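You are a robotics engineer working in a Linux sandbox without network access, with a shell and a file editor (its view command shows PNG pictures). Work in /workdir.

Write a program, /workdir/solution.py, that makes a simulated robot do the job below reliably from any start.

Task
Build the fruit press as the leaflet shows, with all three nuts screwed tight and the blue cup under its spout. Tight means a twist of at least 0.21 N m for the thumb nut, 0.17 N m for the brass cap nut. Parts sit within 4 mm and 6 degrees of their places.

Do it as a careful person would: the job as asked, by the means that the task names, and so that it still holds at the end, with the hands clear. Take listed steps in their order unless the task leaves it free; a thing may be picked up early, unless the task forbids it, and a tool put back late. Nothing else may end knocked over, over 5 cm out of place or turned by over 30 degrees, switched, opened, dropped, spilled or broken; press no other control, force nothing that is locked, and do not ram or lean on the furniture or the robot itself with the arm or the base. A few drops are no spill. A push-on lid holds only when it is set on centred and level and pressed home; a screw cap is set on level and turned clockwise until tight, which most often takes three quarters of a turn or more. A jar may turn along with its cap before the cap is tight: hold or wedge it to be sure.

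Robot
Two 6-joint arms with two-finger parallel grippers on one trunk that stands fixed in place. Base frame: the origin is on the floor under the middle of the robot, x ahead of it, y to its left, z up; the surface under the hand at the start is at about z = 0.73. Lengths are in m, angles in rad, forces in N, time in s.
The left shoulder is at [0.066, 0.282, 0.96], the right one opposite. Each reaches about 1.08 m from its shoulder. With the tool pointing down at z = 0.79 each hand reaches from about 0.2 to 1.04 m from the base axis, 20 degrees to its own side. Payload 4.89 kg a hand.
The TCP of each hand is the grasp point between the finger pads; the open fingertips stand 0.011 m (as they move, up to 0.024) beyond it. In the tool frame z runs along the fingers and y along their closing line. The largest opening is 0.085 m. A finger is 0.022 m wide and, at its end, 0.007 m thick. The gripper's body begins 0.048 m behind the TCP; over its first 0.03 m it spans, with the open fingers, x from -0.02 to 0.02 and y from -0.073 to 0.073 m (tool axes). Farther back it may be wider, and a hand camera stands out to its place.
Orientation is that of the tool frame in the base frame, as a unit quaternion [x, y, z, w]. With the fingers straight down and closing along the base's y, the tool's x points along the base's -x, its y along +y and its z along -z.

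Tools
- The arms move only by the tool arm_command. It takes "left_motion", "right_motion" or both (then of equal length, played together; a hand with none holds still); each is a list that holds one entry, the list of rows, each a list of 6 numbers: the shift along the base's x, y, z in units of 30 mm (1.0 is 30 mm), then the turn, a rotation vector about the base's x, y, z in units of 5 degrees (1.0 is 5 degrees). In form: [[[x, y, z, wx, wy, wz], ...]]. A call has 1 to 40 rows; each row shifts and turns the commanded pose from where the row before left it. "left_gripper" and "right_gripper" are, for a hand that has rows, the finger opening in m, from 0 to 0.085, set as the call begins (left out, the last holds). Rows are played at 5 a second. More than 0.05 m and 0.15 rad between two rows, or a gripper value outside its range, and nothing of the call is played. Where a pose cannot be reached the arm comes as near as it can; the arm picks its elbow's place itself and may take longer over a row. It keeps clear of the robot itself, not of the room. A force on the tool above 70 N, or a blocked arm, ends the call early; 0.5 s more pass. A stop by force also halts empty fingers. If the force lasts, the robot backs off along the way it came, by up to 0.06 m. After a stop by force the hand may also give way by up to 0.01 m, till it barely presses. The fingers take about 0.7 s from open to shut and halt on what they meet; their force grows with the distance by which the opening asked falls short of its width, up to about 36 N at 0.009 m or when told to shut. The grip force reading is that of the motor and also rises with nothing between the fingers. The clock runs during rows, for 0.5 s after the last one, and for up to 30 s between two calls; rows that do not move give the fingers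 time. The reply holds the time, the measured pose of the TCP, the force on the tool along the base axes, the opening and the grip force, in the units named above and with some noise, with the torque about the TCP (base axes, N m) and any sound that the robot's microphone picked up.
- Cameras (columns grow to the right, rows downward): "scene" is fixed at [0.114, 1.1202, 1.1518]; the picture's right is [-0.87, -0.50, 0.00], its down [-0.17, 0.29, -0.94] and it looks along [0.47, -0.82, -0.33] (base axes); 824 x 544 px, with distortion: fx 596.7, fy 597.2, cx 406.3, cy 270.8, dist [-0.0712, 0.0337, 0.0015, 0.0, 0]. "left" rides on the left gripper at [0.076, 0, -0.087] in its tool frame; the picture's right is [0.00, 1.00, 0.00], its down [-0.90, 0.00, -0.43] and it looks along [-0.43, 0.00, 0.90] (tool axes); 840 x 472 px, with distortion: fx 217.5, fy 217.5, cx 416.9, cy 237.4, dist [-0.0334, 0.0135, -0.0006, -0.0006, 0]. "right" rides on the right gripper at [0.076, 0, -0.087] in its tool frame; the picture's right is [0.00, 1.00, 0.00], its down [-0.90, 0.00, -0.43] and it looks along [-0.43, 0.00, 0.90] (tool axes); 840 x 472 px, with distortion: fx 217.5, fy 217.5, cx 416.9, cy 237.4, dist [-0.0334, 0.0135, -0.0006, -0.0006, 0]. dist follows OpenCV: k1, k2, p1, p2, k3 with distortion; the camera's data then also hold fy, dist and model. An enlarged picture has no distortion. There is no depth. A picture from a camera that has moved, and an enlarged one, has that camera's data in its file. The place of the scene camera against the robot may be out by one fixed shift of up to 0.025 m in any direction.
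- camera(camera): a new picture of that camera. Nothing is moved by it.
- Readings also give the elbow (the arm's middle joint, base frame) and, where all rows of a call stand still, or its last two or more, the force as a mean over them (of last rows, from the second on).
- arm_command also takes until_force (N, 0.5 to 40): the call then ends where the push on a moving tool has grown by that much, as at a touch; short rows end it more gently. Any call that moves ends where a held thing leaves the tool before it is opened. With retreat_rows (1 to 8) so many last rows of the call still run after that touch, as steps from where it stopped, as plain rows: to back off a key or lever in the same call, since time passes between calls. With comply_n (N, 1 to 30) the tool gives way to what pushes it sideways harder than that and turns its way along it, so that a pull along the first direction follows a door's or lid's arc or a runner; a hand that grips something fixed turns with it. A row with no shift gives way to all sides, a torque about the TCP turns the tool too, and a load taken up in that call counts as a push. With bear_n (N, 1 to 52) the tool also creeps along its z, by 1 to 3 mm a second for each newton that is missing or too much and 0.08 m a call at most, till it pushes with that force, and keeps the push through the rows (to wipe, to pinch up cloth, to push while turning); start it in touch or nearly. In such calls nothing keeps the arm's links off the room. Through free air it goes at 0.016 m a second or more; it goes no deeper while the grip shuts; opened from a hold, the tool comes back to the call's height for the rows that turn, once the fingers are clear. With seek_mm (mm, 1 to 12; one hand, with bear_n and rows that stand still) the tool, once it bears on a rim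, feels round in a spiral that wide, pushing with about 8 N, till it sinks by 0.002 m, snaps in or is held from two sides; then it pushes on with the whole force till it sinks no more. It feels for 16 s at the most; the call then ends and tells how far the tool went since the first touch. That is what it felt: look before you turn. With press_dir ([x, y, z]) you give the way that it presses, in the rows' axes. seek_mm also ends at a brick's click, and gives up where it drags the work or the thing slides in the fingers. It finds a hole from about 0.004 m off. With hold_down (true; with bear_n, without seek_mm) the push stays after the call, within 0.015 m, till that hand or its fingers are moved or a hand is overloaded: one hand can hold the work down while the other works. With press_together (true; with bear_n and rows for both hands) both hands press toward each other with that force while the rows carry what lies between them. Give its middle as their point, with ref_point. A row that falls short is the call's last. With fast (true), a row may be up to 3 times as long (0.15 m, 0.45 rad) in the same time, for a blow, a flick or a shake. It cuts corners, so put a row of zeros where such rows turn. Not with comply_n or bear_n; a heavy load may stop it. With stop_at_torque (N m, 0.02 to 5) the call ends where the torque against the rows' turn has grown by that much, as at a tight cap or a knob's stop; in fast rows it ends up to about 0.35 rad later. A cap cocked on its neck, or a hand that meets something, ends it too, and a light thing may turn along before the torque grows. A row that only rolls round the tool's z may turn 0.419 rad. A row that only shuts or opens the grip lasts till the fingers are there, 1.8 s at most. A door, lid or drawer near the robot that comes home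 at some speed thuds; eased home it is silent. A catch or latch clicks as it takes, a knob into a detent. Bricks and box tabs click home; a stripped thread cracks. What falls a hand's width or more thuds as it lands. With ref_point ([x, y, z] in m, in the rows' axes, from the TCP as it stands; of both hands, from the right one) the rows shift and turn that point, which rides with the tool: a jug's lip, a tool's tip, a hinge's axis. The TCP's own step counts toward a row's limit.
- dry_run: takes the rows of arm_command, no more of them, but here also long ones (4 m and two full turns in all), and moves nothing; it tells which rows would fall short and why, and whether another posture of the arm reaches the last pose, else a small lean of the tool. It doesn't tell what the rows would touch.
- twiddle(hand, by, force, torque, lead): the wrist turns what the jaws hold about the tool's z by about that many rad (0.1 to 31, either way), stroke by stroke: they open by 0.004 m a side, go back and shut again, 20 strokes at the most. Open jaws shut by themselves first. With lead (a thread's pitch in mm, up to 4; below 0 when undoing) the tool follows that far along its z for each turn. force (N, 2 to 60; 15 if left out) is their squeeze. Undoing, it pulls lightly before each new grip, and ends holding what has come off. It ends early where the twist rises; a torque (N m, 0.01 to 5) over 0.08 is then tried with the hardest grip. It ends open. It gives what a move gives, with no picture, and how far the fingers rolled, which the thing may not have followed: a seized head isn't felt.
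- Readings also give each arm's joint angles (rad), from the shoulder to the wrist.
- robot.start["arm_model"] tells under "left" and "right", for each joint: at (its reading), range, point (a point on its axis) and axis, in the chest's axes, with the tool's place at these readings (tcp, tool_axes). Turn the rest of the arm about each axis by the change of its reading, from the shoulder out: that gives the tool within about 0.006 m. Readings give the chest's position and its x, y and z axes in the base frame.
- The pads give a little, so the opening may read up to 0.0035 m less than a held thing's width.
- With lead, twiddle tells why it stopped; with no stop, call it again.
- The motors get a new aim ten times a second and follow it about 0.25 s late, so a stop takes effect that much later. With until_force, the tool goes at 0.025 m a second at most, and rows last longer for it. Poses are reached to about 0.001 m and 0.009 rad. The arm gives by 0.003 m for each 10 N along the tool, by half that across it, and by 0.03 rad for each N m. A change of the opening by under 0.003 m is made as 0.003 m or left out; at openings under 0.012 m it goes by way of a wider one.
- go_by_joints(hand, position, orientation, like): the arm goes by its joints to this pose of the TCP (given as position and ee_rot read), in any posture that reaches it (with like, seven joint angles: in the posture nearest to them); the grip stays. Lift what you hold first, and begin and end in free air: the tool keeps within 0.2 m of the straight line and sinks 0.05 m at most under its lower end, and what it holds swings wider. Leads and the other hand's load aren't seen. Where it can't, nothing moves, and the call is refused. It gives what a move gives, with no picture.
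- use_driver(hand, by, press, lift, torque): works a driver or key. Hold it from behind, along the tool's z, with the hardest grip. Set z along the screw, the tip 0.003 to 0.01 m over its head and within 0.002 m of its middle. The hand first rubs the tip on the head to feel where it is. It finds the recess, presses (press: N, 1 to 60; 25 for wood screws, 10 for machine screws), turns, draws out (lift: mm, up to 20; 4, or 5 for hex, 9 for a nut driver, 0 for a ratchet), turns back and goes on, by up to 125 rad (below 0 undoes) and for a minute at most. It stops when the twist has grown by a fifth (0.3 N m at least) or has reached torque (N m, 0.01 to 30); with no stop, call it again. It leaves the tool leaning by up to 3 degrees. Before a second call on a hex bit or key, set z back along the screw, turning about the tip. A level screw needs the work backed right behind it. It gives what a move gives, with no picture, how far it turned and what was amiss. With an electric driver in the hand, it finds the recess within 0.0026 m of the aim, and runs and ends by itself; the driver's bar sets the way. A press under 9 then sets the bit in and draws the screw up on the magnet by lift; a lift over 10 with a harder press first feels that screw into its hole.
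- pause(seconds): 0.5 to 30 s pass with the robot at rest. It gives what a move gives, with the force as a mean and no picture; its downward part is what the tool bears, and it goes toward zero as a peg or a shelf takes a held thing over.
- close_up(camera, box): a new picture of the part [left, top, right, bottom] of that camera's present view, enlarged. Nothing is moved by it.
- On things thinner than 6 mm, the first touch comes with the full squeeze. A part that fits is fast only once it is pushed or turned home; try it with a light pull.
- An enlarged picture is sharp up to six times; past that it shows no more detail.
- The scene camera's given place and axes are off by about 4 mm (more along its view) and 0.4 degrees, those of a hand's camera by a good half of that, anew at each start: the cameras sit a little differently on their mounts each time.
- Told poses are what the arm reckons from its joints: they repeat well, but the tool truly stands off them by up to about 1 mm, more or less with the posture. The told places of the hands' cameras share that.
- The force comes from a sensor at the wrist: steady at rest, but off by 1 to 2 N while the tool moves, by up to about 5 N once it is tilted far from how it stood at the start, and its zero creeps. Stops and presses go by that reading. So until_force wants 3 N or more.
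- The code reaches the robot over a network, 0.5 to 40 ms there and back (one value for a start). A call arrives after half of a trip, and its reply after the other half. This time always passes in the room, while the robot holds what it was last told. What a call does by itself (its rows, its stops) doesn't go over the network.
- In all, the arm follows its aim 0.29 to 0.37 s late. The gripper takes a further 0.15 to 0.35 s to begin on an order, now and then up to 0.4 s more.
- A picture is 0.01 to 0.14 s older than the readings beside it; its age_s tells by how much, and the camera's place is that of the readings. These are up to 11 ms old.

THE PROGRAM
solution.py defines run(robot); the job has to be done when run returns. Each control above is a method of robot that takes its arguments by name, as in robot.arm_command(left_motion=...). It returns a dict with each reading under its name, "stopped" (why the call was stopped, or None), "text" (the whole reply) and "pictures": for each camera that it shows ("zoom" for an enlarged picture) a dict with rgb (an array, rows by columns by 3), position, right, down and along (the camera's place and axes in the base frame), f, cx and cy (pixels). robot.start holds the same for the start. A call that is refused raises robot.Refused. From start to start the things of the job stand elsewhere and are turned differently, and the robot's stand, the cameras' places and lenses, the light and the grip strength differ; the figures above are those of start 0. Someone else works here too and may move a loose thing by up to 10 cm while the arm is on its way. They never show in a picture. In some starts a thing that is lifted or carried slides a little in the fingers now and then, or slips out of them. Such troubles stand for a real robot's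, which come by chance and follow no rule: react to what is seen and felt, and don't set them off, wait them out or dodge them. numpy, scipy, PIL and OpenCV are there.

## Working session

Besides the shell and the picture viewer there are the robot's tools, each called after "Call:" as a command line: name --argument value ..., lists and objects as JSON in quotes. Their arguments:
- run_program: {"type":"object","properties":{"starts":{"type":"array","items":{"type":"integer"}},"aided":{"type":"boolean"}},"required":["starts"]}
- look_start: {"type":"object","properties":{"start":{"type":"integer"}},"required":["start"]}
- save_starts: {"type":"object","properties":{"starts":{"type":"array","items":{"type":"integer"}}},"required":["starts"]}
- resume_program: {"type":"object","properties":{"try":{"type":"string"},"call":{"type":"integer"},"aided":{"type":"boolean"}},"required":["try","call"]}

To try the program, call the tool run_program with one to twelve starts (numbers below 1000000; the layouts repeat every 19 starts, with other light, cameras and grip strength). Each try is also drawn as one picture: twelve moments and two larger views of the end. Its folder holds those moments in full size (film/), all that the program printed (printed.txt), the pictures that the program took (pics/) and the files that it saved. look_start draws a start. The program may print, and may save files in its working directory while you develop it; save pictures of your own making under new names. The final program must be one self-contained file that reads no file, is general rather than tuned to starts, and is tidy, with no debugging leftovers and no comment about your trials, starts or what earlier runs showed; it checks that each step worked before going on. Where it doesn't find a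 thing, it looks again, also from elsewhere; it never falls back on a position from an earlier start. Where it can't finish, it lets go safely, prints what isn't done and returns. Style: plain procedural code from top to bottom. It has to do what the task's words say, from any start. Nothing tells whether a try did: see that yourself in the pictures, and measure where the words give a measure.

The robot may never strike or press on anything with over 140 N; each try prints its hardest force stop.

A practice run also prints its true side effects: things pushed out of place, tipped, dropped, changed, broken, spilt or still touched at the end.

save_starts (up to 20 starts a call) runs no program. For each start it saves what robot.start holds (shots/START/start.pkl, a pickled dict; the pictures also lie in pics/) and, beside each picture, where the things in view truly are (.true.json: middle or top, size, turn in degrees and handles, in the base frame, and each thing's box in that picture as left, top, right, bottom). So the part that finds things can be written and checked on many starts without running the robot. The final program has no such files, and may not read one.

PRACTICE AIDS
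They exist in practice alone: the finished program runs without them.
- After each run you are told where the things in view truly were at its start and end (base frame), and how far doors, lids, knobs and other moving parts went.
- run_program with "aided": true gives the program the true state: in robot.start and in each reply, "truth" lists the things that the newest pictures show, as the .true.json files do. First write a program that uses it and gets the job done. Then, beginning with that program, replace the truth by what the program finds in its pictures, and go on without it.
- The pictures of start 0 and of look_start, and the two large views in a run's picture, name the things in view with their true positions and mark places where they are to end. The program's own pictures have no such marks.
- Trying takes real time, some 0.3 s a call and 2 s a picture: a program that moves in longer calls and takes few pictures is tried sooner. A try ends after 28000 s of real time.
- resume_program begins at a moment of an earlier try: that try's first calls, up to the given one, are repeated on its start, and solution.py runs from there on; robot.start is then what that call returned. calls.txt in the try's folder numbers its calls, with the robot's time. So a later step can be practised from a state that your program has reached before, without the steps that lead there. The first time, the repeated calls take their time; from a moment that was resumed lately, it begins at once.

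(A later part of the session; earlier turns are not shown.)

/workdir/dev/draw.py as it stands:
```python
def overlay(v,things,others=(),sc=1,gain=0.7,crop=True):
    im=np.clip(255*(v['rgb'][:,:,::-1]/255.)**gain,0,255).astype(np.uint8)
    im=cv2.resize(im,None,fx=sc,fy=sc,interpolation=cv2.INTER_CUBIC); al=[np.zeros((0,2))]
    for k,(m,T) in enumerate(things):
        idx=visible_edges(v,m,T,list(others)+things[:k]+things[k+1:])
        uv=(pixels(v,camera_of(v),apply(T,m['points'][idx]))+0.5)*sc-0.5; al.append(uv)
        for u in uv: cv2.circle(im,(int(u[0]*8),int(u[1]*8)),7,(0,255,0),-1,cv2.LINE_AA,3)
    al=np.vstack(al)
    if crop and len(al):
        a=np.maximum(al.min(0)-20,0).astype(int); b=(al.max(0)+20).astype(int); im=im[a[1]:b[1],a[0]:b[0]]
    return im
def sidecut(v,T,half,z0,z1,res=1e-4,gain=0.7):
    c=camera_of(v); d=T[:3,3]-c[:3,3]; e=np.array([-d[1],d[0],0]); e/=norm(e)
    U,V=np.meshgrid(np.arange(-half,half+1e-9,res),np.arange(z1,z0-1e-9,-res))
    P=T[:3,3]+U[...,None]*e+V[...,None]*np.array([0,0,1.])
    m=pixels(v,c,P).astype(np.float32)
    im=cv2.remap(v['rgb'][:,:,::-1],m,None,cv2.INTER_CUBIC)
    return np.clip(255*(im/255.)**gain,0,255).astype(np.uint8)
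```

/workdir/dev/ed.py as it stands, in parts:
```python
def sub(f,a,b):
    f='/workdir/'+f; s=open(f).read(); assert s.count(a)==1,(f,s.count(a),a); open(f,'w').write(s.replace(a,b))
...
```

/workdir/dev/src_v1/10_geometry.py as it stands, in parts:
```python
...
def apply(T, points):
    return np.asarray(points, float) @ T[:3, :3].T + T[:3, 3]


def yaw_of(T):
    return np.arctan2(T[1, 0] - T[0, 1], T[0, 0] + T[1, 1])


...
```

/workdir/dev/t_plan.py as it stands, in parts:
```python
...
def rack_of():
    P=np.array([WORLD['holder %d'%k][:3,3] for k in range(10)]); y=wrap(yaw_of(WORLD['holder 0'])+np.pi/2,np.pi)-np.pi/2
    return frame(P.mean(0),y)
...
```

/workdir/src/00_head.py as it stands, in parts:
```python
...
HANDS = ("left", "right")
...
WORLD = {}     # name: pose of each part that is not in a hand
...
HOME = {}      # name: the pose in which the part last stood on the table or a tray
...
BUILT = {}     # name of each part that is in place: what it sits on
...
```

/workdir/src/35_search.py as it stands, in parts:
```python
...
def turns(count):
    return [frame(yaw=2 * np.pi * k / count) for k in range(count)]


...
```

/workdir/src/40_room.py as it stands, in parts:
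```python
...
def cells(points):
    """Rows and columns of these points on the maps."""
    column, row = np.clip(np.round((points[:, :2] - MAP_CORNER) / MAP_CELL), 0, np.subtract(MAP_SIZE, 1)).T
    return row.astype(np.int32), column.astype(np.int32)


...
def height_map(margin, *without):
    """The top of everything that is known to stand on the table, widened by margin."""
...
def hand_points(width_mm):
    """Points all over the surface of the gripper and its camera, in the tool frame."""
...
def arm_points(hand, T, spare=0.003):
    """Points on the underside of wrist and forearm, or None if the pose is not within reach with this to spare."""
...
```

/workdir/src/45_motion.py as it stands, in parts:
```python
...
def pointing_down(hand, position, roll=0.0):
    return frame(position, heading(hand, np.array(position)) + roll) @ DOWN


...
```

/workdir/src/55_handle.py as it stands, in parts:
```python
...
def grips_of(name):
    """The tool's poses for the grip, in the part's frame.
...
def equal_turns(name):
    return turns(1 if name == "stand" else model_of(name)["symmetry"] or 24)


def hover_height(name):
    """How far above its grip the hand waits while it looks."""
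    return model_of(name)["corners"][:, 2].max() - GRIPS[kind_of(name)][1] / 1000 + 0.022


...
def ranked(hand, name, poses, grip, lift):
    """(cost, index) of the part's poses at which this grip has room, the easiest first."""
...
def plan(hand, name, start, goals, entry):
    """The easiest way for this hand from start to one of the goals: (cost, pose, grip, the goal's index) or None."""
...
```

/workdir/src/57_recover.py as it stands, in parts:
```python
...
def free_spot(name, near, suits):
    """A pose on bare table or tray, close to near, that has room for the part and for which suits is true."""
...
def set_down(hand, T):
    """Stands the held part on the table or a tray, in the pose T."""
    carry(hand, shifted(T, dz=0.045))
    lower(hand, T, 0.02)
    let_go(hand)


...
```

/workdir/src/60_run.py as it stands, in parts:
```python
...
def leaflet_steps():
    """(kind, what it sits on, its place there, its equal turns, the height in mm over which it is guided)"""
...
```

```bash
cd /workdir; cat src/55_handle*
```

```text
# ---------------------------------------------------------------- taking parts and setting them down

# kind: the grip's offset along the part's y, the fingertips' height, the opening, the width (mm), the turn (degrees)
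GRIPS = {
    "stand": (82, 71.5, 26, 8.3, 0),
    "cup": (0, 36, 76, 57, 0),
    "pan": (75.4, 5.5, 16, 5.7, 0),
    "floor": (-57.6, 15.2, 11, 5.7, 0),
    "stave": (0, 66, 22, 9, 0),
    "hoop": (52.7, 10, 26, 17.3, 0),
    "plunger": (0, 68, 48, 32, 0),
    "crossbar": (0, 74, 26, 10.6, 45),
    "thumb nut": (0, 6, 44, 29.8, 0),
    "handwheel": (0, 3.5, 46, 34.7, 45),
    "cap nut": (0, 4, 39, 24.8, 0),
}
LET_GO_ABOVE = {"pan": 0.005, "hoop": 0.005}  # a finger meets the stand's ring or a stave before the part is down
STOPS_ABOVE = {"pan": 0.005, "stave": 0.004, "hoop": 0.011, "thumb nut": 0.007, "handwheel": 0.001, "cap nut": 0.005}
THREADS = {"thumb nut": (1.25, 0.30), "cap nut": (1.0, 0.25)}  # pitch (mm) and tightening torque (N m)


def widths_of(name):
    """The opening for reaching round the part, and its width in the grip."""
    return np.divide(GRIPS[kind_of(name)][2:4], 1000)


def grips_of(name):
    """The tool's poses for the grip, in the part's frame.

    The pan is taken between two of its lugs. A finger gets only 6 mm into a slot of the floor; leaning outward puts
    the other one lower on the wall, by as much as lets the squeeze balance the floor's weight. The crossbar is taken
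    by the square on its screw. On flat faces the hand may slant, to add to its reach or to keep off a post."""
    y, tip, _, width, turn = GRIPS[kind_of(name)]
    lean = np.clip((165 / STATE["squeeze"] - 3) / 17, 0.07, 0.24) if name == "floor" else 0
    slants = {"crossbar": (0, 0.26, -0.26), "stave": (0, 0.2, -0.2)}.get(kind_of(name), (0,))
    return [at(degrees=bearing) @ at(0, y, tip - 14.5 * lean) @ twist((0, 0, 0, lean, 0, 0))
            @ at(0, 0, 11 * abs(slant), turn + flip) @ twist((0, 0, 0, 0, slant, 0))
            @ at(z=1000 * fingertip(width / 1000)) @ DOWN
            for bearing in {"pan": (-36, 36), "crossbar": (0, 90)}.get(name, (0,))
            for flip in (0, 180) for slant in slants]


def equal_turns(name):
    return turns(1 if name == "stand" else model_of(name)["symmetry"] or 24)


def hover_height(name):
    """How far above its grip the hand waits while it looks."""
    return model_of(name)["corners"][:, 2].max() - GRIPS[kind_of(name)][1] / 1000 + 0.022


def on_press(T):
    return bool(T[2, 3] > STATE["table"] + 0.05)


def ranked(hand, name, poses, grip, lift):
    """(cost, index) of the part's poses at which this grip has room, the easiest first."""
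    maps = [height_map(margin, name, *list(BUILT) * on_press(poses[0])) for margin in (0.002, 0.005, 0.012)]
    options = []
    for k, T in enumerate(poses):
        T = shifted(T @ grip, dz=LET_GO_ABOVE.get(name, 0) * on_press(T))
        tight = [headroom(hand, T, widths_of(name)[0], heights) < 0 for heights in maps]
        if not tight[0] and arm_points(hand, shifted(T, dz=lift), 0.01) is not None:
            lean, roll = posture(hand, T)
            stretched = arm_points(hand, shifted(T, dz=lift), 0.03) is None
            cost = abs(roll - STATE["roll"]) + 12 * norm(lean) + 3 * tight[1] + 1.5 * tight[2] + 4 * stretched
            options.append((cost, k))
    return sorted(options)


def plan(hand, name, start, goals, entry):
    """The easiest way for this hand from start to one of the goals: (cost, pose, grip, the goal's index) or None."""
    sources = [start @ turn for turn in equal_turns(name)]
    ways = []
    for grip in grips_of(name):
        places = ranked(hand, name, goals, grip, entry + 0.025)
        picks = ranked(hand, name, sources, grip, hover_height(name)) if places else []
        ways += [(a + b, sources[i], grip, j) for a, i in picks[:2] for b, j in places[:2]]
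    for cost, source, grip, j in sorted(ways, key=lambda way: way[0]):
        if route(hand, shifted(source @ grip, dz=0.03), shifted(goals[j] @ grip, dz=entry + 0.025),
                 widths_of(name)[1], (name, inv(grip)), margins=(0.018,)):
            return cost, source, grip, j
    return None


def viewpoints(hand, name, hover):
    """A pose beside the hover, if there is room for one, and the hover itself."""
    heights, width = height_map(0.015), widths_of(name)[0]
    for T in [shifted(hover @ frame((0, y, 0)), dz=dz) for dz in (0.05, 0.1, 0.15, 0.02) for y in (0.07, -0.07)]:
        if headroom(hand, T, width, heights) > 0.015 and arm_points(hand, T, 0.012) is not None:
            if route(hand, hover, T, width, margins=(0.018,)):
                return [T, hover]
    return [hover]


def refit(views, model, T, slack, others):
    """The fit from T or, if that is clearly better, from the likeliest pose near it; and its score."""
    close = fit(views, model, T, slack, NEAR, others)
    wide = fit(views, model, likeliest(views, model, T, nearby(model), others), slack, FAR, others)
    return wide if wide[1] > close[1] + 0.04 else close


def relocate(name, T):
    """Records a part's new pose, and takes along what is built on it."""
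    move = T @ inv(WORLD[name])
    WORLD[name] = T
    for other, support in BUILT.items():
        if support == name and other != "cup":
            relocate(other, move @ WORLD[other])


def measure(hand, name, T, stops):
    """Views the part, thought to be at T, from these stops, and records its pose; it is lost if it is not there."""
    model, others = model_of(name), scenery(name)
    views = []
    for stop in stops:
        if norm(stop - AIM[hand]) > 0.01:
            travel(hand, stop, widths_of(name)[0])
        views.append(look_at(hand, name, T))
    found, quality = refit(views, model, T, FREE, others)
    note("  measured", name, _mm(T, found), quality, "z", (found[2, 3] - STATE["table"]) * 1000)
    if tilt_of(found) * model["corners"][:, 0].max() < 0.001:
        found, quality = fit(views, model, frame(found[:3, 3], yaw_of(found)), UPRIGHT, NEAR[1:], others)
        note("  levelled", _mm(T, found), quality)
    keep("m" + name, views, [(model, found)], others)
    if quality < FOUND or score(views[-1:], model, found, others) < 0.8 * FOUND:
        LOST[name] = WORLD.pop(name)[:2, 3]
        raise Setback(f"the {kind_of(name)} is not where it should be")
    WORLD[name] = found
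    return found


def grasp(hand, name, goal):
    """Goes down round the part from above, to the tool pose goal, and takes hold of it."""
    glide(hand, shifted(goal, dz=hover_height(name) - 0.017))
    deeper, pace = (0.001, 0.0012) if name == "floor" else (0.0, 0.004)
    glide(hand, shifted(goal, dz=-deeper), pace, until_force=4)
    note("  at grip", _mm(goal, tool(hand)))
    if tool(hand)[2, 3] > goal[2, 3] + 0.003:
        glide(hand, shifted(goal, dz=hover_height(name)))
        raise Setback(f"the fingers did not get round the {kind_of(name)}")
    set_fingers(hand, squeezed(name))
    if abs(opening(hand) - widths_of(name)[1] + 0.001) > 0.0035:
        set_fingers(hand, widths_of(name)[0])
        glide(hand, shifted(goal, dz=hover_height(name)), 0.01)
        raise Setback(f"the fingers did not close well on the {kind_of(name)}")
    HELD[hand] = (name, frame((inv(tool(hand)) @ goal)[:3, 3] * (1, 0, 1)) @ inv(goal) @ WORLD.pop(name))


def grip_pose(name, T, grip):
    return shifted(T @ grip, dz=LET_GO_ABOVE.get(name, 0) * on_press(T))


def pick(hand, name, source, grip):
    """Looks at the part once more and takes hold of it."""
    take_turn(hand)
    T = measure(hand, name, source, viewpoints(hand, name, shifted(source @ grip, dz=hover_height(name))))
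    if not ranked(hand, name, [T], grip, 0.02):
        raise Setback(f"the {kind_of(name)} needs another grip")
    if not on_press(T) and tilt_of(T) < 0.1:
        HOME[name] = T
    grasp(hand, name, grip_pose(name, T, grip))


def measure_hold(hand):
    """Finds anew how the part sits in the fingers, where it may have slid or sagged."""
    name, hold = HELD[hand]
    model, before, others = model_of(name), tool(hand) @ hold, scenery()
    views = [look(hand, np.vstack([apply(shifted(before, dz=dz), model["corners"]) for dz in (0, -0.008)]))]
    pinch = inv(hold) @ frame((0, 0, 0.015))
    sag = 0.06 * (GRIPS[kind_of(name)][0] != 0)
    slack = (0.001, 0.001, 0.003, sag, 0.05, 0.04 * (kind_of(name) != "stave"))
    slides = [pinch @ twist((0, 0, dz, rx, ry, 0)) @ inv(pinch) for dz in np.arange(-2, 13) * 0.001
              for rx in np.unique(np.arange(-7, 8) * sag / 2) for ry in np.arange(-4, 5) * 0.035]
    fits = [fit(views, model, before, np.minimum(slack, [0.0005] * 3 + [0.005] * 3), NEAR[1:], others, pinch),
            fit(views, model, before, slack, NEAR, others, pinch),
            fit(views, model, likeliest(views, model, before, slides, others, 0.0007), slack, NEAR, others, pinch)]
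    T = fits[np.argmax([quality - doubt for (_, quality), doubt in zip(fits, (0, 0.04, 0.08))])][0]
    note("  hold", _mm(before, T), *[q for _, q in fits])
    HELD[hand] = (name, inv(tool(hand)) @ T)
    keep("hold" + name, views, [(model, tool(hand) @ HELD[hand][1])], others)


def carry(hand, T):
    """Brings the held part to this pose and sees how it sits in the fingers there."""
    travel(hand, T @ inv(HELD[hand][1]))
    measure_hold(hand)


def lower(hand, T, entry):
    """Lowers the held part to the pose T till it bears; tells how far above T it has stopped."""
    name, hold = HELD[hand]
    goal = T @ inv(hold)
    mouth = WORLD["hoop"] if name == "plunger" and on_press(T) else T
    for height in (entry + 0.012, entry + 0.004):
        if tool(hand)[2, 3] > goal[2, 3] + height:
            glide(hand, shifted(goal, *(mouth - T)[:2, 3], height))
    glide(hand, shifted(goal, dz=-0.006), 0.003, until_force=4 if name in ("cup", "hoop") else 10)
    note("  down", _mm(goal, tool(hand)))
    return tool(hand)[2, 3] - goal[2, 3]


def let_go(hand):
    name, hold = HELD.pop(hand)
    WORLD[name] = tool(hand) @ hold
    set_fingers(hand, widths_of(name)[0])
    rise(hand, hover_height(name), 0.01)


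def sight_support(hand, support, place):
    """Finds anew where the support is, while the held part hangs over its place on it."""
    name, hold = HELD[hand]
    corners = model_of(name)["corners"]
    foot = apply(WORLD[support] @ place, corners[corners[:, 2] < 0.025])
    views = [look_at(hand, support, WORLD[support]),
             look(hand, np.vstack([foot + offset for offset in rod(0.02, -0.01, 0.01, sides=4)]))]
    model, others = model_of(support), scenery(support) + [(model_of(name), tool(hand) @ hold)]
    T, quality = refit(views, model, WORLD[support], (0.002, 0.002, 0, 0, 0, 0.01), others)
    note("  support", support, _mm(WORLD[support], T), quality)
    keep("set" + name, views, [(model, T), others[-1]], others[:-1])
    if quality < 0.8 * FOUND:
        raise Setback(f"the {support} is not where it should be")
    relocate(support, T)


def set_on(hand, support, place, entry):
    """Lowers the held part to its place, which is given in the support's frame."""
    name = HELD[hand][0]
    for x, y in ((0, 0), (0, 0), (1, 0), (-1, 0), (0, 1), (0, -1)):
        carry(hand, shifted(WORLD[support] @ place, dz=entry + 0.025))
        if name != "cup":
            sight_support(hand, support, place)
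        if lower(hand, WORLD[support] @ place @ at(x, y), entry) < STOPS_ABOVE.get(kind_of(name), 0) + 0.0025:
            return
    raise Setback(f"the {kind_of(name)} does not go down to its place")


def misfit(name, T, goal):
    """How far the part is off, as a share of what the task allows; a raised edge counts as well."""
    corners = model_of(name)["corners"]
    middle = (0, 0, corners[:, 2].max() / 2)
    raised = (apply(T, corners) - apply(frame(goal[:3, 3], yaw_of(T)), corners))[:, 2].max()
    angle = norm(turn_between(T, goal)) if model_of(name)["symmetry"] else tilt_of(T)
    return max(norm(apply(T, middle) - apply(goal, middle)) / 0.004, angle / np.radians(6), raised / 0.005)


def regrip(hand, name):
    """Takes a part that is nearly in place again, by its highest side; returns the turn by which it then counts."""
    T = WORLD[name]
    ways = [(cost - 1000 * (T @ turn @ grip)[2, 3], turn, grip) for grip in grips_of(name)
            for cost, k in ranked(hand, name, [T @ turn for turn in equal_turns(name)], grip, 0.03)
            for turn in [equal_turns(name)[k]]]
    if not ways:
        raise Setback(f"the {kind_of(name)} cannot be taken again")
    _, turn, grip = min(ways, key=lambda way: way[0])
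    target = grip_pose(name, T @ turn, grip)
    WORLD[name] = T @ turn
    travel(hand, shifted(target, dz=hover_height(name)), widths_of(name)[0])
    grasp(hand, name, target)
    return turn


def nudge(hand, name, goal):
    """Sets a part right that is nearly in place. A hoop that has caught on a stave is drawn out over it."""
    T = WORLD[name]
    turn = regrip(hand, name)
    goal = frame(goal[:3, 3], yaw_of(goal if model_of(name)["symmetry"] else T)) @ turn
    hold = HELD[hand][1]
    rise(hand, 0.002)
    if name == "hoop" and tilt_of(T) > 0.015:
        glide(hand, shifted(AIM[hand], *(goal @ at(y=2) - tool(hand) @ hold)[:2, 3]), 0.002)
        lower(hand, goal @ at(y=2), 0.01)
    glide(hand, shifted(goal @ inv(hold), dz=0.002), 0.003, until_force=10)
    lower(hand, goal, 0.01)
    let_go(hand)
    WORLD[name] = WORLD[name] @ inv(turn)


def settle(hand, name, goal):
    """Looks how the part has come to rest, and corrects it until it sits well within what is allowed."""
    for allowed in (0.55, 0.6, 0.7, 0.8, 0.9):
        error = misfit(name, measure(hand, name, goal, viewpoints(hand, name, AIM[hand])[::-1]), goal)
        note("  misfit", name, error)
        if error < allowed:
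            WORLD[name] = frame(np.r_[WORLD[name][:2, 3], goal[2, 3]], yaw_of(WORLD[name]))
            return
        if error > 3 or allowed == 0.9:
            break
        nudge(hand, name, goal)
    raise Setback(f"the {kind_of(name)} has not come to rest in its place")


def twiddle(hand, pitch, torque):
    """Turns a nut on, or off with a pitch below 0, until something stops it; returns what did."""
    for _ in range(5):
        stopped = call("twiddle", hand=hand, by=31 * np.sign(pitch), force=25, torque=torque, lead=pitch)["stopped"]
        AIM[hand] = tool(hand)
        if stopped:
            break
    return stopped or ""


def screw(hand, goal):
    """Turns the held nut down until it is tight on its seat; one that binds on the way is taken off again."""
    name, hold = HELD.pop(hand)
    pitch, torque = THREADS[kind_of(name)]
    for _ in range(3):
        tight = "torque asked" in twiddle(hand, pitch, torque)
        HELD[hand] = (name, hold)
        let_go(hand)
        T = measure(hand, name, WORLD[name], viewpoints(hand, name, AIM[hand])[::-1])
        note("  nut", tight, _mm(goal, T))
        seated = apart(T, goal) < 0.003 and T[2, 3] < goal[2, 3] + 0.002
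        if tight and seated:
            return
        if apart(T, goal) > 0.003:
            break
        regrip(hand, name)
        name, hold = HELD.pop(hand)
        if tight:
            twiddle(hand, -pitch, 2 * torque)
            HELD[hand] = (name, hold)
            break
    raise Setback(f"the {kind_of(name)} has not come down tight on its seat")
```

```bash
cd /workdir; cat src/57_recover* src/60_run*; cat dev/hooks.py dev/x_steps.py dev/build.py
```

```text
# ---------------------------------------------------------------- making room and mending mishaps

def radius_of(name):
    return norm(model_of(name)["corners"][:, :2], axis=1).max()


def bare_level(view, spot, radius):
    """The height of the spot over the table if it is all table or all tray within radius, else None."""
    rgb, x, y, _ = top_view(view, spot, STATE["table"], radius, 0.002)
    wood = coloured(rgb, "wood")[np.hypot(x - spot[0], y - spot[1]) < radius].mean()
    return 0.0 if wood > 0.98 else TRAY_TOP if wood < 0.02 else None


def free_spot(name, near, suits):
    """A pose on bare table or tray, close to near, that has room for the part and for which suits is true."""
    used = np.vstack([apply(T, model_of(other)["corners"])[:, :2] for other, T in HOME.items()])
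    outline = ConvexHull(used).equations
    grid = np.stack(np.meshgrid(np.arange(0.3, 1.0, 0.02), np.arange(-0.6, 0.95, 0.02)), -1).reshape(-1, 2)
    heights = height_map(radius_of(name) + 0.012, name)[cells(grid)]
    spots = grid[(heights < STATE["table"] + 0.001) & ((grid @ outline[:, :2].T + outline[:, 2]).max(1) < -0.015)]
    middle = view = None
    for spot in sorted(spots, key=lambda spot: norm(spot - near)):
        if not suits(frame(np.r_[spot, STATE["table"]])):
            continue
        if middle is None or norm(spot - middle) > 0.09:
            middle, view = spot, look_over(hand_near(spot), spot, 0.19)
        level = bare_level(view, spot, radius_of(name) + 0.008)
        note("  spot", spot, level)
        if level is not None:
            return frame(np.r_[spot, STATE["table"] + level])
    raise Setback(f"there is no free spot for the {kind_of(name)}")


def set_down(hand, T):
    """Stands the held part on the table or a tray, in the pose T."""
    carry(hand, shifted(T, dz=0.045))
    lower(hand, T, 0.02)
    let_go(hand)


def hand_over(name, goals, entry):
    """Has one hand set the part down where the other can take it on to one of the goals."""
    for giver, taker in (HANDS, HANDS[::-1]):
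        if any(ranked(taker, name, goals, grip, entry + 0.025) for grip in grips_of(name)):
            if plan(giver, name, WORLD[name], [WORLD[name]], 0.02):
                break
    else:
        raise Setback(f"neither hand can bring the {kind_of(name)} to its place")

    def suits(T):
        return (all(arm_points(hand, pointing_down(hand, T[:3, 3] + (0, 0, 0.18))) is not None for hand in HANDS)
                and plan(taker, name, T, goals, entry) and plan(giver, name, WORLD[name], [T], 0.02))

    spot = free_spot(name, WORLD[name][:2, 3], suits)
    _, source, grip, _ = plan(giver, name, WORLD[name], [spot], 0.02)
    pick(giver, name, source, grip)
    rise(giver, 0.03, 0.008)
    set_down(giver, spot)


def clear_cup_place():
    """Drags the stand back by its ring if a tray reaches into the place where the cup has to stand."""
    for _ in range(3):
        place = WORLD["stand"] @ at(y=-CUP_OUT)
        view = look_over("left", place[:2, 3], 0.07, 0.27)
        rgb, x, y, _ = top_view(view, place[:2, 3], STATE["table"] + TRAY_TOP, 0.05, 0.001)
        tray = cv2.medianBlur(coloured(rgb, "grey").astype(np.float32), 5) > 0.6
        across, back, _ = apply(inv(place), np.c_[x[tray], y[tray], x[tray]]).T
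        inside = (np.hypot(across, back) < 0.0275) & (back < 0)
        keep("room", [view], [(model_of("cup"), place)])
        depth = (back[inside] + np.sqrt(0.0275 ** 2 - across[inside] ** 2)).max(initial=0)
        if depth < 0.001:
            return
        note("  tray reaches in by", depth * 1000)
        way = plan("left", "stand", WORLD["stand"], [WORLD["stand"]], 0.1)
        if not way:
            break
        pick("left", "stand", *way[1:3])
        glide("left", shifted(AIM["left"], *place[:2, 1] * (depth + 0.009)), 0.003)
        let_go("left")
        measure("left", "stand", WORLD["stand"], viewpoints("left", "stand", AIM["left"])[::-1])
        WORLD["stand"] = frame(np.r_[WORLD["stand"][:2, 3], STATE["table"]], yaw_of(WORLD["stand"]))
    raise Setback("the cup's place could not be cleared")


def put_back(hand):
    """Sets the held part down where it last stood."""
    name = HELD[hand][0]
    homes = [HOME[name] @ turn for turn in equal_turns(name)]
    options = ranked(hand, name, homes, inv(HELD[hand][1]), 0.05)
    if not options:
        raise Setback(f"the {kind_of(name)} cannot be put back")
    set_down(hand, homes[options[0][1]])


def put_down_here(hand):
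    if feel_down(hand, 0.19, 6) or feel_down(hand, 0.19, 6):
        let_go(hand)


def tidy_up():
    """Empties the hands and finds what has gone missing."""
    for hand in list(HELD):
        put_back(hand)
    for name, spot in list(LOST.items()):
        find(name, [spot] + stations())
        note("  found again", name, WORLD[name][:3, 3] * 1000)
        del LOST[name]


# ---------------------------------------------------------------- the leaflet's steps

def leaflet_steps():
    """(kind, what it sits on, its place there, its equal turns, the height in mm over which it is guided)"""
    slots = (90, 54, 126, 18, 162, 198, 342, 234, 306, 270)
    return [("cup", "stand", at(y=-CUP_OUT, degrees=90), 2, 0),
            ("pan", "stand", at(z=PLATE_TOP), 1, 10.5),
            ("floor", "pan", at(z=PAN_FLOOR), 1, 9),
            *[("stave", "floor", at(degrees=a - 90) @ at(y=SLOT_RADIUS, z=SLOT_FLOOR), 2, 17) for a in slots],
            ("hoop", "stand", at(z=PLATE_TOP + PAN_FLOOR + HOOP_SEAT), 10, 17),
            ("plunger", "stand", at(z=PLATE_TOP + PAN_FLOOR + FLOOR_TOP), 24, 76),
            ("crossbar", "stand", at(z=POST_TOP), 2, 32),
            *[("thumb nut", "crossbar", at(x=x, z=20.3), 24, 12) for x in (-POST_X, POST_X)],
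            ("handwheel", "crossbar", at(z=72.5), 4, 28),
            ("cap nut", "crossbar", at(z=88), 24, 11)]


def choose(names, goals, entry):
    """The easiest way to bring one of these parts to a goal: (hand, part, pose, grip, the goal's index) or None."""
    ways = []
    for hand in HANDS:
        for name in names:
            way = plan(hand, name, WORLD[name], goals, entry)
            if way:
                ways.append((way[0] - SIDE[hand] * STATE["leftward"], hand, name, *way[1:]))
                break
    return min(ways, key=lambda way: way[0])[1:] if ways else None


def install(kind, support, place, count, entry):
    """Brings one part of this kind to its place."""
    entry /= 1000
    places = [place @ turn for turn in turns(count)]
    goals = [WORLD[support] @ place for place in places]
    names = sorted((name for name in WORLD if kind_of(name) == kind and name not in BUILT),
                   key=lambda name: (not on_press(WORLD[name]), norm(WORLD[name][:3, 3] - BASE["left"])))
    choice = choose(names, goals, entry)
    if not choice:
        hand_over(names[0], goals, entry)
        choice = choose(names, goals, entry)
    if not choice:
        raise Setback(f"the {kind} is still out of reach")
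    hand, name, source, grip, k = choice
    note("==", name, hand, "call", _N[0], "rolls", posture(hand, source @ grip)[1], posture(hand, goals[k] @ grip)[1])
    pick(hand, name, source, grip)
    rise(hand, 0.03, 0.008)
    set_on(hand, support, places[k], entry)
    if kind in THREADS:
        screw(hand, WORLD[support] @ places[k])
    else:
        let_go(hand)
        settle(hand, name, WORLD[support] @ places[k])
    WORLD[name] = WORLD[name] @ inv(turns(count)[k])
    BUILT[name] = support


def check_cup():
    """Looks whether the cup still stands under the spout, and else brings it back in from the front."""
    goals = [WORLD["stand"] @ at(y=-CUP_OUT, degrees=a) for a in (90, 270)]
    view = look_over("left", goals[0][:2, 3], 0.03, 0.2)
    T, quality = refit([view], model_of("cup"), goals[0], ROUGH, scenery("cup"))
    note("  cup", _mm(goals[0], T), quality)
    keep("cup", [view], [(model_of("cup"), T)], scenery("cup"))
    if quality > FOUND and apart(T, goals[0]) < 0.003:
        return
    find("cup", [goals[0][:2, 3]] + stations())
    choice = choose(["cup"], goals, 0)
    if not choice:
        raise Setback("the cup is out of reach")
    hand, _, T, grip, k = choice
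    pick(hand, "cup", T, grip)
    rise(hand, 0.007, 0.005)
    goal = shifted(goals[k] @ inv(HELD[hand][1]), dz=0.01)
    if apart(T, goals[k]) > 0.04:
        travel(hand, shifted(goal, *WORLD["stand"][:2, 1] * -0.045))
    glide(hand, goal, 0.005, until_force=5)
    lower(hand, goals[k], 0)
    let_go(hand)
    settle(hand, "cup", goals[k])


def persist(action, *arguments):
    """Tries an action until it works, in the later tries with other wrist rolls and the other hand first."""
    for roll, leftward in ((0, 2), (0, 2), (1.3, 2), (0, -20), (-1.3, 20), (0, 2), (1.3, -20), (0, 2)):
        STATE.update(roll=roll, leftward=leftward)
        try:
            tidy_up()
            action(*arguments)
            return True
        except (Setback, STATE["robot"].Refused) as setback:
            print(f"Setback: {setback}.")
            note("SETBACK", setback, "call", _N[0])
    return False


def withdraw(hand):
    """Lets go of what is still held, where something bears it, and takes the hand away."""
    for action in (put_back, put_down_here, park):
        try:
            if hand in HELD or action is park:
                action(hand)
        except (Setback, STATE["robot"].Refused) as setback:
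            print(f"Setback: {setback}.")


def run(robot):
    begin(robot)
    jobs = [("finding the parts", survey), ("clearing the cup's place", clear_cup_place),
            *[(f"fitting the {step[0]}", install, *step) for step in leaflet_steps()], ("checking the cup", check_cup)]
    while jobs and persist(*jobs[0][1:]):
        jobs.pop(0)
    for hand in HANDS:
        withdraw(hand)
    print("Not done: " + ", ".join(job[0] for job in jobs) if jobs else "The press is built.")


# ================= dev hooks
import pickle as _pk, time as _time, os as _os, json as _json, traceback as _tb
_LOG = open('log.txt', 'w', buffering=1)
_N = [0]
_T0 = _time.time()
def note(*a):
    t = ' '.join(str(np.round(x, 2) if isinstance(x, (float, np.floating, np.ndarray)) else x) for x in a)
    _LOG.write(' ' + t.strip() if t.startswith('      resid') else '\n' + t); _LOG.flush()
def _mm(A, B):
    return '[%.1f %.1f %.1f | %.1f %.1f %.1f]' % tuple(np.r_[(B - A)[:3, 3] * 1000, np.degrees(turn_between(A, B))])
_call = call
def call(control, **a):
    r = _call(control, **a); _N[0] += 1
    if control not in ('close_up', 'camera'):
        h = a.get('hand') or ('left' if 'left_motion' in a else 'right')
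        o = {k: (round(v, 4) if isinstance(v, float) else v) for k, v in a.items() if 'motion' not in k}
        note('    #%d %.0fs %s %s n=%d' % (_N[0], r['time'], control[:3], h[0], len(a.get(h + '_motion', [[]])[0])), o or '', r[h + '_position'], 'F', r[h + '_wrist_force'], 'w', str(r[h + '_width']), str(r[h + '_gripper_force']), (r['stopped'] or '').replace('the force on the tool changed by as much as was asked', 'TOUCH').split('; the commanded')[0][:260],
             *[l for l in r['text'].split('\n') if 'sound' in l or 'hear' in l or (control == 'twiddle' and not l.startswith(('left_', 'right_', 'chest', 'time', 'left j', 'right j')))])
    return r
exec(open('/workdir/dev/draw.py').read())
def keep(tag, views, things, others=()):
    _os.makedirs('ov', exist_ok=True)
    for k, v in enumerate(views):
        cv2.imwrite('ov/%04d_%s_%d.jpg' % (_N[0], tag.replace(' ', ''), k), overlay(v, list(things), others, crop=False), [1, 85])
def strip(v):
    return dict(v, blurred={})

_RECORDS = ('READINGS', 'AIM', 'BASE', 'LENS', 'BALANCE', 'CAMERA', 'MOUNT', 'WORLD', 'HELD', 'HOME', 'LOST', 'BUILT')
def _save(k):
    d = {n: globals()[n] for n in _RECORDS if n != 'READINGS'}; d['LENS'] = {h: strip(v) for h, v in LENS.items()}
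    d['STATE'] = {a: b for a, b in STATE.items() if a != 'robot'}; d['N'] = _N[0]
    _pk.dump(d, open('state%s.pkl' % (k if isinstance(k, str) else '%02d' % k), 'wb'))
    if not isinstance(k, str): note('STEP', k, 'after call', _N[0], 'real', round(_time.time() - _T0))
_note = note
def note(*a):
    _note(*a)
    if a and isinstance(a[0], str) and a[0] == 'SETBACK': _save('S%d' % _N[0])
def run(robot):
    cfg = _json.load(open('/workdir/dev/cfg.json')); first = 0
    try:
        if 'arm_model' in robot.start and robot.start['time'] < 0.1:
            begin(robot); assert persist(survey)
            for n, T in WORLD.items():
                if 'holder' not in n and n[:5] != 'stave': note(n, np.round(T[:3, 3], 4).tolist(), np.degrees(yaw_of(T)))
            note('table', STATE['table'] * 1000, *[_mm(np.eye(4), MOUNT[h]) for h in HANDS])
            _save('C'); assert persist(clear_cup_place)
        else:
            first = cfg['first']; d = _pk.load(open('/workdir/runs/%s/state%s.pkl' % (cfg['from'], cfg.get('state', '%02d' % first)), 'rb'))
            for n in _RECORDS[1:-1]: globals()[n].update(d.get(n, {}))
            BUILT.update(d['BUILT'] if isinstance(d['BUILT'], dict) else {n: {'pan': 'stand', 'cup': 'stand', 'floor': 'pan', 'crossbar': 'stand'}.get(n, 'floor' if kind_of(n) in ('stave', 'hoop', 'plunger') else 'crossbar') for n in d['BUILT']}); STATE.update(dict(wary=0.0, leftward=2), **d['STATE'], robot=robot); READINGS.update(robot.start); _N[0] = d['N']
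            for h in HANDS:
                if norm((AIM[h] - tool(h))[:3, 3]) > 0.0015: AIM[h] = tool(h)
        exec(cfg.get('pre', ''), globals()); k = first - 1
        for k, step in list(enumerate(leaflet_steps()))[first:cfg['last'] + 1]:
            _save(k)
            if not persist(install, *step):
                note('GIVEUP', k, step[0]); print('GIVEUP', k)
                for hand in HANDS: withdraw(hand)
                return
        _save(k + 1)
        if cfg['last'] >= 19:
            note('DONE', persist(check_cup))
            for hand in HANDS: withdraw(hand)
        if cfg.get('post'): exec(open('/workdir/dev/' + cfg['post']).read(), globals())
    except Exception:
        note('FAIL', _tb.format_exc())
import sys,glob
src=''.join(open(f).read() for f in sorted(glob.glob('/workdir/src/[0-8]*.py')))
extra=''.join(open('/workdir/dev/'+f).read() for f in sys.argv[1:])
open('/workdir/solution.py','w').write(src+extra)
compile(src+extra,'solution.py','exec'); print(len(src.split('\n')),'lines')
```

```bash
cd /workdir; cat dev/t_sim.py; cat dev/lg.sh; nproc; free -g
```

```text
"""kinematic rehearsal: true poses, no pictures. usage: t_sim.py first_step seeds layouts..."""
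from t_plan import *
import time
class Rb:
    class Refused(Exception): pass
LOG=[]; CUR={}
def note(*a):
    if a[0] in('SETBACK',): LOG.append('!%s!'%a[1])
    if a[0]=='==': LOG.append(a[2][0] if a[1][:5]=='stave' else ' %s:%s '%(a[1][:3],a[2][0]))
    if a[0]=='  spot': LOG.append('(relay)')
import eng, t_plan
G=eng.__dict__
def put(h,T):
    READINGS[h+'_position']=T[:3,3].copy(); READINGS[h+'_ee_rot']=Rotation.from_matrix(T[:3,:3]).as_quat(); READINGS[h+'_wrist_force']=[0,0,0]
def call(control,**a):
    h='left' if 'left_motion' in a else 'right'; T=tool(h); CUR['rows']=CUR.get('rows',0)+len(a[h+'_motion'][0])
    for r in np.array(a[h+'_motion'][0])*np.repeat([0.03,np.radians(5)],3):
        T=frame(T[:3,3])@twist(r)@frame(-T[:3,3])@T
        if arm_points(h,T) is None and 'x' not in LOG[-1:]: LOG.append('x')
    put(h,T)
    if h+'_gripper' in a:
        w=a[h+'_gripper']; READINGS[h+'_width']=max(w,widths_of(CUR['name'])[1]) if 'name' in CUR else w
    return {'stopped':None}
def measure(hand,name,T,stops):
    CUR['name']=name
    for stop in stops:
        if norm(stop-AIM[hand])>0.01: travel(hand,stop,widths_of(name)[0])
    WORLD[name]=T; return T
def lower(hand,T,entry):
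    glide(hand,T@inv(HELD[hand][1])); return 0
def bare_level(view,spot,radius):
    x,y,_=apply(inv(rack_of()),np.r_[spot,0]); d=max(abs(x)-0.16,abs(y-0.09)-0.175)
    if y<-0.125+radius: LOG.append('OFFTABLE')
    return TRAY_TOP if d<-radius else 0.0 if d>radius else None
G.update(refit=lambda v,m,T,*a:(T,0.5),note=note,call=call,measure=measure,lower=lower,measure_hold=lambda h:None,sight_support=lambda *a:None,twiddle=lambda *a:'torque asked',look=lambda *a:None,bare_level=bare_level,print=lambda *a,**k:None)
import os
if os.environ.get('V'):
    _route=G['route']
    def route(hand,start,goal,width,load=None,**k):
        r=_route(hand,start,goal,width,load,**k)
        if r is None and sys._getframe(1).f_code.co_name=='travel':
            h=height_map(0.018); line=poses_between(hand,start,goal)
            sys.stdout.write('NOROUTE %s %s -> %s by %s\n'%(hand,start[:3,3].round(3),goal[:3,3].round(3),sys._getframe(2).f_code.co_name))
            for T in line:
                zs=[z for z in np.arange(0.74,1.4,0.01) if arm_points(hand,shifted(T,dz=z-T[2,3])) is not None]
                ok=[z for z in zs if headroom(hand,shifted(T,dz=z-T[2,3]),width,h,load)>0.015]
                sys.stdout.write('%.2f/%.2f '%(min(ok,default=0),max(zs,default=0)))
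            sys.stdout.write('\n')
        return r
    G['route']=route
    _ho=G['hand_over']
    def hand_over(name,*a):
        sys.stdout.write('HO %s %s\n'%(name,[(n,(apply(inv(rack_of()),WORLD[n][:3,3])[:2]*1000).round()) for n in SMALL[1:] if n not in BUILT])); return _ho(name,*a)
    G['hand_over']=hand_over
first=int(sys.argv[1])
for i in map(int,sys.argv[3:]):
  for seed in range(int(sys.argv[2])):
    t0=time.time()
    if not layout(i): break
    STATE.update(robot=Rb,roll=0,leftward=2,wary=0.0); LOG.clear(); CUR.clear(); HELD.clear(); LOST.clear()
    rng=np.random.default_rng(seed*100+i); R=rack_of()
    for n in SMALL[2:]: del WORLD[n]
    for n in SMALL[2:]:
        while True:
            T=R@at(rng.uniform(-150,170),rng.uniform(-10,185))
            if height_map(0.024)[cells(T[None,:3,3])][0]<0.731 and np.abs(apply(inv(WORLD['handwheel']),T[:3,3])[:2]).max()>0.08: WORLD[n]=HOME[n]=T; break
    for h in HANDS:
        AIM[h]=pointing_down(h,BASE[h]+(0.34,0.24*SIDE[h],0.18)); put(h,AIM[h]); READINGS[h+'_width']=0.085
    for k,step in enumerate(leaflet_steps()):
        if k<first:
            n=[n for n in WORLD if kind_of(n)==step[0] and n not in BUILT][0]; WORLD[n]=WORLD[step[1]]@step[2]; BUILT[n]=step[1]
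        elif not persist(install,*step): LOG.append('GIVEUP'); break
    else:
        LOG.append(' cup %s'%persist(check_cup))
        for h in HANDS: withdraw(h)
    sys.stdout.write('%d.%d %s rows %d %.0fs\n'%(i,seed,''.join(x for j,x in enumerate(LOG) if len(x)<3 or x not in LOG[j-1:j] or x[0]!='!'),CUR.get('rows',0),time.time()-t0)); sys.stdout.flush()
#!/bin/bash
# lg.sh RUNGLOB [from-regex [lines [filter]]]
d=$(ls -d /workdir/runs/$1* | tail -1)
sed -e 's/stopped in row \([0-9]*\) ([a-z]* hand): /@\1 /' -e "s/{'\(left\|right\)_gripper': \([0-9.]*\)}/g\2/" -e "s/{'until_force': \([0-9]*\)}/u\1/" -e 's/^ *//' -e 's/, /,/g' -e 's/ arm / /' $d/log.txt | grep -E "${4:-.}" | grep -E -m1 -A${3:-40} "${2:-.}" | cut -c1-${W:-170}
2
               total        used        free      shared  buff/cache   available
Mem:               3           0           3           0           0           3
Swap:              0           0           0
```

```bash
cd /workdir; python dev/build.py hooks.py x_steps.py; cat dev/cfg.json; cd dev; time V=1 timeout 500 python t_sim.py 15 1 2 2>&1 | tail -30
```

```text
1506 lines
{"first":0,"last":19,"from":""}
HO thumb nut 0 [('handwheel', array([-85., 131.])), ('cap nut', array([ 42., 132.])), ('thumb nut 0', array([-90.,   1.]))]
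HO thumb nut 0 [('handwheel', array([-85., 131.])), ('cap nut', array([ 42., 132.])), ('thumb nut 0', array([-90.,   1.]))]
HO thumb nut 0 [('handwheel', array([-85., 131.])), ('cap nut', array([ 42., 132.])), ('thumb nut 0', array([-90.,   1.]))]
HO thumb nut 0 [('handwheel', array([-85., 131.])), ('cap nut', array([ 42., 132.])), ('thumb nut 0', array([-90.,   1.]))]
HO thumb nut 0 [('handwheel', array([-85., 131.])), ('cap nut', array([ 42., 132.])), ('thumb nut 0', array([-90.,   1.]))]
HO thumb nut 0 [('handwheel', array([-85., 131.])), ('cap nut', array([ 42., 132.])), ('thumb nut 0', array([-90.,   1.]))]
HO thumb nut 0 [('handwheel', array([-85., 131.])), ('cap nut', array([ 42., 132.])), ('thumb nut 0', array([-90.,   1.]))]
HO thumb nut 0 [('handwheel', array([-85., 131.])), ('cap nut', array([ 42., 132.])), ('thumb nut 0', array([-90.,   1.]))]
2.0  cro:l  thu:l !neither hand can bring the thumb nut to its place!GIVEUP rows 179 7s
real	0m7.761s
user	0m7.491s
sys	0m0.379s
```

```bash
cd /workdir/dev; cat > /tmp/dbg.py <<'EOF'
import sys
sys.argv=['t_sim.py','15','1','2']
sys.path.insert(0,'/workdir/dev')
exec(open('/workdir/dev/t_sim.py').read())
step=leaflet_steps()[17]
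kind,support,place,count,entry=step; entry/=1000
goals=[WORLD[support]@place@t for t in turns(count)]
name='thumb nut 0'
print=__builtins__.print
print(WORLD[name][:3,3],goals[0][:3,3], rack_of()[:3,3], np.degrees(yaw_of(rack_of())))
for h in HANDS:
    print(h,[len(ranked(h,name,goals,g,entry+0.025)) for g in grips_of(name)],[len(ranked(h,name,[WORLD[name]@t for t in equal_turns(name)],g,hover_height(name))) for g in grips_of(name)], plan(h,name,WORLD[name],[WORLD[name]],0.02) is not None)
    print([arm_points(h,pointing_down(h,WORLD[name][:3,3]+(0,0,z))) is not None for z in (0.02,0.05,0.1)])
    print(ranked(h,name,[WORLD[name]],grips_of(name)[0],0.045))
EOF
python /tmp/dbg.py 2>&1 | tail
```

```text
2.0  cro:l  thu:l !neither hand can bring the thumb nut to its place!GIVEUP rows 179 7s
[0.55575359 0.02487166 0.735     ] [0.76922497 0.28251022 0.9503    ] [ 0.555 -0.065  0.735] -90.0
left [22, 22] [0, 0] False
[True, True, True]
[]
right [0, 0] [6, 6] False
[True, True, True]
[]
```

```bash
cd /workdir; cat dev/ed.py; python - <<'EOF'
import sys; sys.path.insert(0,'dev')
from ed import *
sub('55_handle','''def hover_height(name):''','''def equal_poses(name, T):
    return [T @ turn for turn in equal_turns(name)]


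def hover_height(name):''')
sub('55_handle','sources = [start @ turn for turn in equal_turns(name)]','sources = equal_poses(name, start)')
sub('55_handle','ranked(hand, name, [T @ turn for turn in equal_turns(name)], grip, 0.03)','ranked(hand, name, equal_poses(name, T), grip, 0.03)')
sub('57_recover','homes = [HOME[name] @ turn for turn in equal_turns(name)]','homes = equal_poses(name, HOME[name])')
sub('57_recover','if plan(giver, name, WORLD[name], [WORLD[name]], 0.02):','if plan(giver, name, WORLD[name], equal_poses(name, WORLD[name]), 0.02):')
sub('57_recover','plan(giver, name, WORLD[name], [T], 0.02))','plan(giver, name, WORLD[name], equal_poses(name, T), 0.02))')
sub('57_recover','''    spot = free_spot(name, WORLD[name][:2, 3], suits)
    _, source, grip, _ = plan(giver, name, WORLD[name], [spot], 0.02)
''','''    spots = equal_poses(name, free_spot(name, WORLD[name][:2, 3], suits))
    _, source, grip, k = plan(giver, name, WORLD[name], spots, 0.02)
''')
sub('57_recover','set_down(giver, spot)','set_down(giver, spots[k])')
EOF
python dev/build.py hooks.py x_steps.py; cd dev; timeout 550 python t_sim.py 15 3 2 11 1 9 2>&1 | tail -30
```

```text
def sub(f,a,b):
    f='/workdir/'+f; s=open(f).read(); assert s.count(a)==1,(f,s.count(a),a); open(f,'w').write(s.replace(a,b))
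def cut(f,start,end,new):
    f='/workdir/'+f; s=open(f).read(); i=s.index(start); j=s.index(end,i+1) if end else len(s); open(f,'w').write(s[:i]+new+s[j:])
1506 lines
2.0  cro:l  thu:l !neither hand can bring the thumb nut to its place!GIVEUP rows 179 8s
2.1  cro:l  thu:l  thu:l (relay) han:l  cap:l  cup True rows 604 7s
2.2  cro:l  thu:l  thu:l (relay) han:l  cap:l  cup True rows 598 7s
11.0  cro:l  thu:l  thu:l  han:r  cap:l  cup True rows 509 6s
11.1  cro:l  thu:l  thu:l  han:r  cap:r  cup True rows 505 6s
11.2  cro:l  thu:l  thu:l  han:r  cap:l  cup True rows 510 7s
1.0  cro:l  thu:l  thu:r OFFTABLE(relay) han:l (relay) cap:l  cup True rows 780 17s
1.1  cro:l  thu:l  thu:r (relay) han:l (relay) cap:l  cup True rows 708 13s
1.2  cro:l  thu:l  thu:l (relay) han:l (relay) cap:l  cup True rows 711 12s
9.0  cro:l  thu:l  thu:l (relay) han:l  cap:l  cup True rows 575 6s
9.1  cro:l  thu:l  thu:l (relay) han:l  cap:l  cup True rows 577 6s
9.2  cro:l  thu:l  thu:l (relay) han:l  cap:l  cup True rows 578 7sTraceback (most recent call last):
  File "<stdin>", line 3, in <module>
  File "/workdir/dev/ed.py", line 2, in sub
    f='/workdir/'+f; s=open(f).read(); assert s.count(a)==1,(f,s.count(a),a); open(f,'w').write(s.replace(a,b))
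                       ~~~~^^^
FileNotFoundError: [Errno 2] No such file or directory: '/workdir/55_handle'
```

```bash
cd /workdir; cat >> dev/ed.py <<'EOF'
import glob as _g
_sub,_cut=sub,cut
def _f(f): return f if '/' in f else 'src/'+_g.glob('/workdir/src/'+f+'*')[0].split('/')[-1]
def sub(f,a,b): _sub(_f(f),a,b)
def cut(f,s,e,n): _cut(_f(f),s,e,n)
EOF
python - <<'EOF'
import sys; sys.path.insert(0,'dev')
from ed import *
sub('55_handle','''def hover_height(name):''','''def equal_poses(name, T):
    return [T @ turn for turn in equal_turns(name)]


def hover_height(name):''')
sub('55_handle','sources = [start @ turn for turn in equal_turns(name)]','sources = equal_poses(name, start)')
sub('55_handle','ranked(hand, name, [T @ turn for turn in equal_turns(name)], grip, 0.03)','ranked(hand, name, equal_poses(name, T), grip, 0.03)')
sub('57_recover','homes = [HOME[name] @ turn for turn in equal_turns(name)]','homes = equal_poses(name, HOME[name])')
sub('57_recover','if plan(giver, name, WORLD[name], [WORLD[name]], 0.02):','if plan(giver, name, WORLD[name], equal_poses(name, WORLD[name]), 0.02):')
sub('57_recover','plan(giver, name, WORLD[name], [T], 0.02))','plan(giver, name, WORLD[name], equal_poses(name, T), 0.02))')
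sub('57_recover','''    spot = free_spot(name, WORLD[name][:2, 3], suits)
    _, source, grip, _ = plan(giver, name, WORLD[name], [spot], 0.02)
''','''    spots = equal_poses(name, free_spot(name, WORLD[name][:2, 3], suits))
    _, source, grip, k = plan(giver, name, WORLD[name], spots, 0.02)
''')
sub('57_recover','set_down(giver, spot)','set_down(giver, spots[k])')
EOF
python dev/build.py hooks.py x_steps.py; cd dev; (timeout 550 python t_sim.py 15 3 2 1 > /tmp/a.txt 2>&1 &  timeout 550 python t_sim.py 15 8 11 > /tmp/b.txt 2>&1; wait); cat /tmp/a.txt /tmp/b.txt
```

```text
1510 lines
2.0  cro:l  thu:l (relay)(relay)(relay)(relay) thu:l (relay) han:l  cap:l  cup True rows 759 15s
2.1  cro:l  thu:l  thu:l (relay) han:l  cap:l  cup True rows 604 7s
2.2  cro:l  thu:l  thu:l (relay) han:l  cap:l  cup True rows 598 7s
1.0  cro:l  thu:l  thu:r OFFTABLE(relay) han:l (relay) cap:l  cup True rows 780 19s
1.1  cro:l  thu:l  thu:r (relay) han:l (relay) cap:l  cup True rows 708 14s
1.2  cro:l  thu:l  thu:l (relay) han:l (relay) cap:l  cup True rows 711 11s
11.0  cro:l  thu:l  thu:l  han:r  cap:l  cup True rows 509 7s
11.1  cro:l  thu:l  thu:l  han:r  cap:r  cup True rows 505 7s
11.2  cro:l  thu:l  thu:l  han:r  cap:l  cup True rows 510 7s
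11.3  cro:l  thu:l  thu:l  han:r  cap:l  cup True rows 508 7s
11.4  cro:l  thu:l  thu:l  han:r  cap:l  cup True rows 514 6s
11.5  cro:l  thu:l  thu:l  han:r  cap:l  cup True rows 505 6s
11.6  cro:l  thu:l  thu:l  han:r  cap:l  cup True rows 502 6s
11.7  cro:l  thu:l !neither hand can bring the thumb nut to its place!GIVEUP rows 170 13s
```

```bash
cd /workdir/dev; cat > /tmp/dbg.py <<'EOF'
import sys
sys.argv=['t_sim.py','15','8','11']
sys.path.insert(0,'/workdir/dev')
exec(open('/workdir/dev/t_sim.py').read().replace('for seed in range(int(sys.argv[2])):','for seed in [7]:'))
step=leaflet_steps()[17]
kind,support,place,count,entry=step; entry/=1000
goals=[WORLD[support]@place@t for t in turns(count)]
name=[n for n in WORLD if n.startswith('thumb') and n not in BUILT][0]
print=__builtins__.print
print(WORLD[name][:3,3],goals[0][:3,3], rack_of()[:3,3], np.degrees(yaw_of(rack_of())), WORLD['stand'][:3,3], apply(inv(WORLD['stand']),WORLD[name][:3,3]))
for h in HANDS:
    print(h,[len(ranked(h,name,goals,g,entry+0.025)) for g in grips_of(name)],[len(ranked(h,name,[WORLD[name]@t for t in equal_turns(name)],g,hover_height(name))) for g in grips_of(name)], plan(h,name,WORLD[name],[WORLD[name]],0.02) is not None)
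    print([arm_points(h,pointing_down(h,WORLD[name][:3,3]+(0,0,z))) is not None for z in (0.02,0.05,0.1)])
    H=height_map(0.002,name)
    for T in equal_poses(name,WORLD[name])[:12]:
        T=T@grips_of(name)[0]; a=arm_points(h,T); p=apply(T,hand_points(44))
        print(None if a is None else round((a[:,2]-H[cells(a)]).min(),3), round((p[:,2]-H[cells(p)]).min(),3),end=' | ')
    print()
EOF
python /tmp/dbg.py 2>&1 | tail
```

```text
11.7  cro:l  thu:l !neither hand can bring the thumb nut to its place!GIVEUP rows 170 13s
[0.46047812 0.02592835 0.735     ] [0.64589374 0.15878244 0.9503    ] [ 0.455 -0.115  0.735] -90.0 [0.544 0.188 0.73 ] [-0.03561338 -0.17881502  0.005     ]
left [22, 22] [0, 0] False
[True, True, True]
-0.028 -0.014 | -0.028 -0.035 | -0.028 -0.035 | -0.028 -0.035 | -0.028 -0.035 | -0.028 -0.0 | -0.028 -0.0 | -0.028 -0.008 | -0.028 -0.014 | -0.028 -0.014 | -0.028 -0.014 | -0.028 -0.014 | 
right [22, 22] [0, 0] False
[True, True, True]
0.171 -0.014 | 0.171 -0.035 | 0.171 -0.035 | 0.171 -0.035 | 0.171 -0.035 | 0.171 -0.0 | 0.171 -0.0 | 0.171 -0.008 | 0.171 -0.014 | 0.171 -0.014 | 0.171 -0.014 | 0.171 -0.014 | 
```

```bash
cd /workdir; ls runs | tail -30; for d in runs/036*; do s=${d##*start}; echo -n "$s:$((s%19)) "; done; du -sh runs; df -h /workdir | tail -1
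```

```text
025_start17
026_start17
027_start19
027_start20
027_start21
027_start22
027_start23
027_start24
027_start25
027_start28
028_start20
029_start20
030_start20
031_start20
032_start20
033_start22
034_start20
035_start20
036_start26
036_start27
036_start29
036_start30
036_start31
036_start32
036_start33
036_start34
036_start35
036_start37
036_start39
036_start41
26:7 27:8 29:10 30:11 31:12 32:13 33:14 34:15 35:16 37:18 39:1 41:3 3.3G	runs
/dev/vda        252G  4.9G   77G   6% /
```

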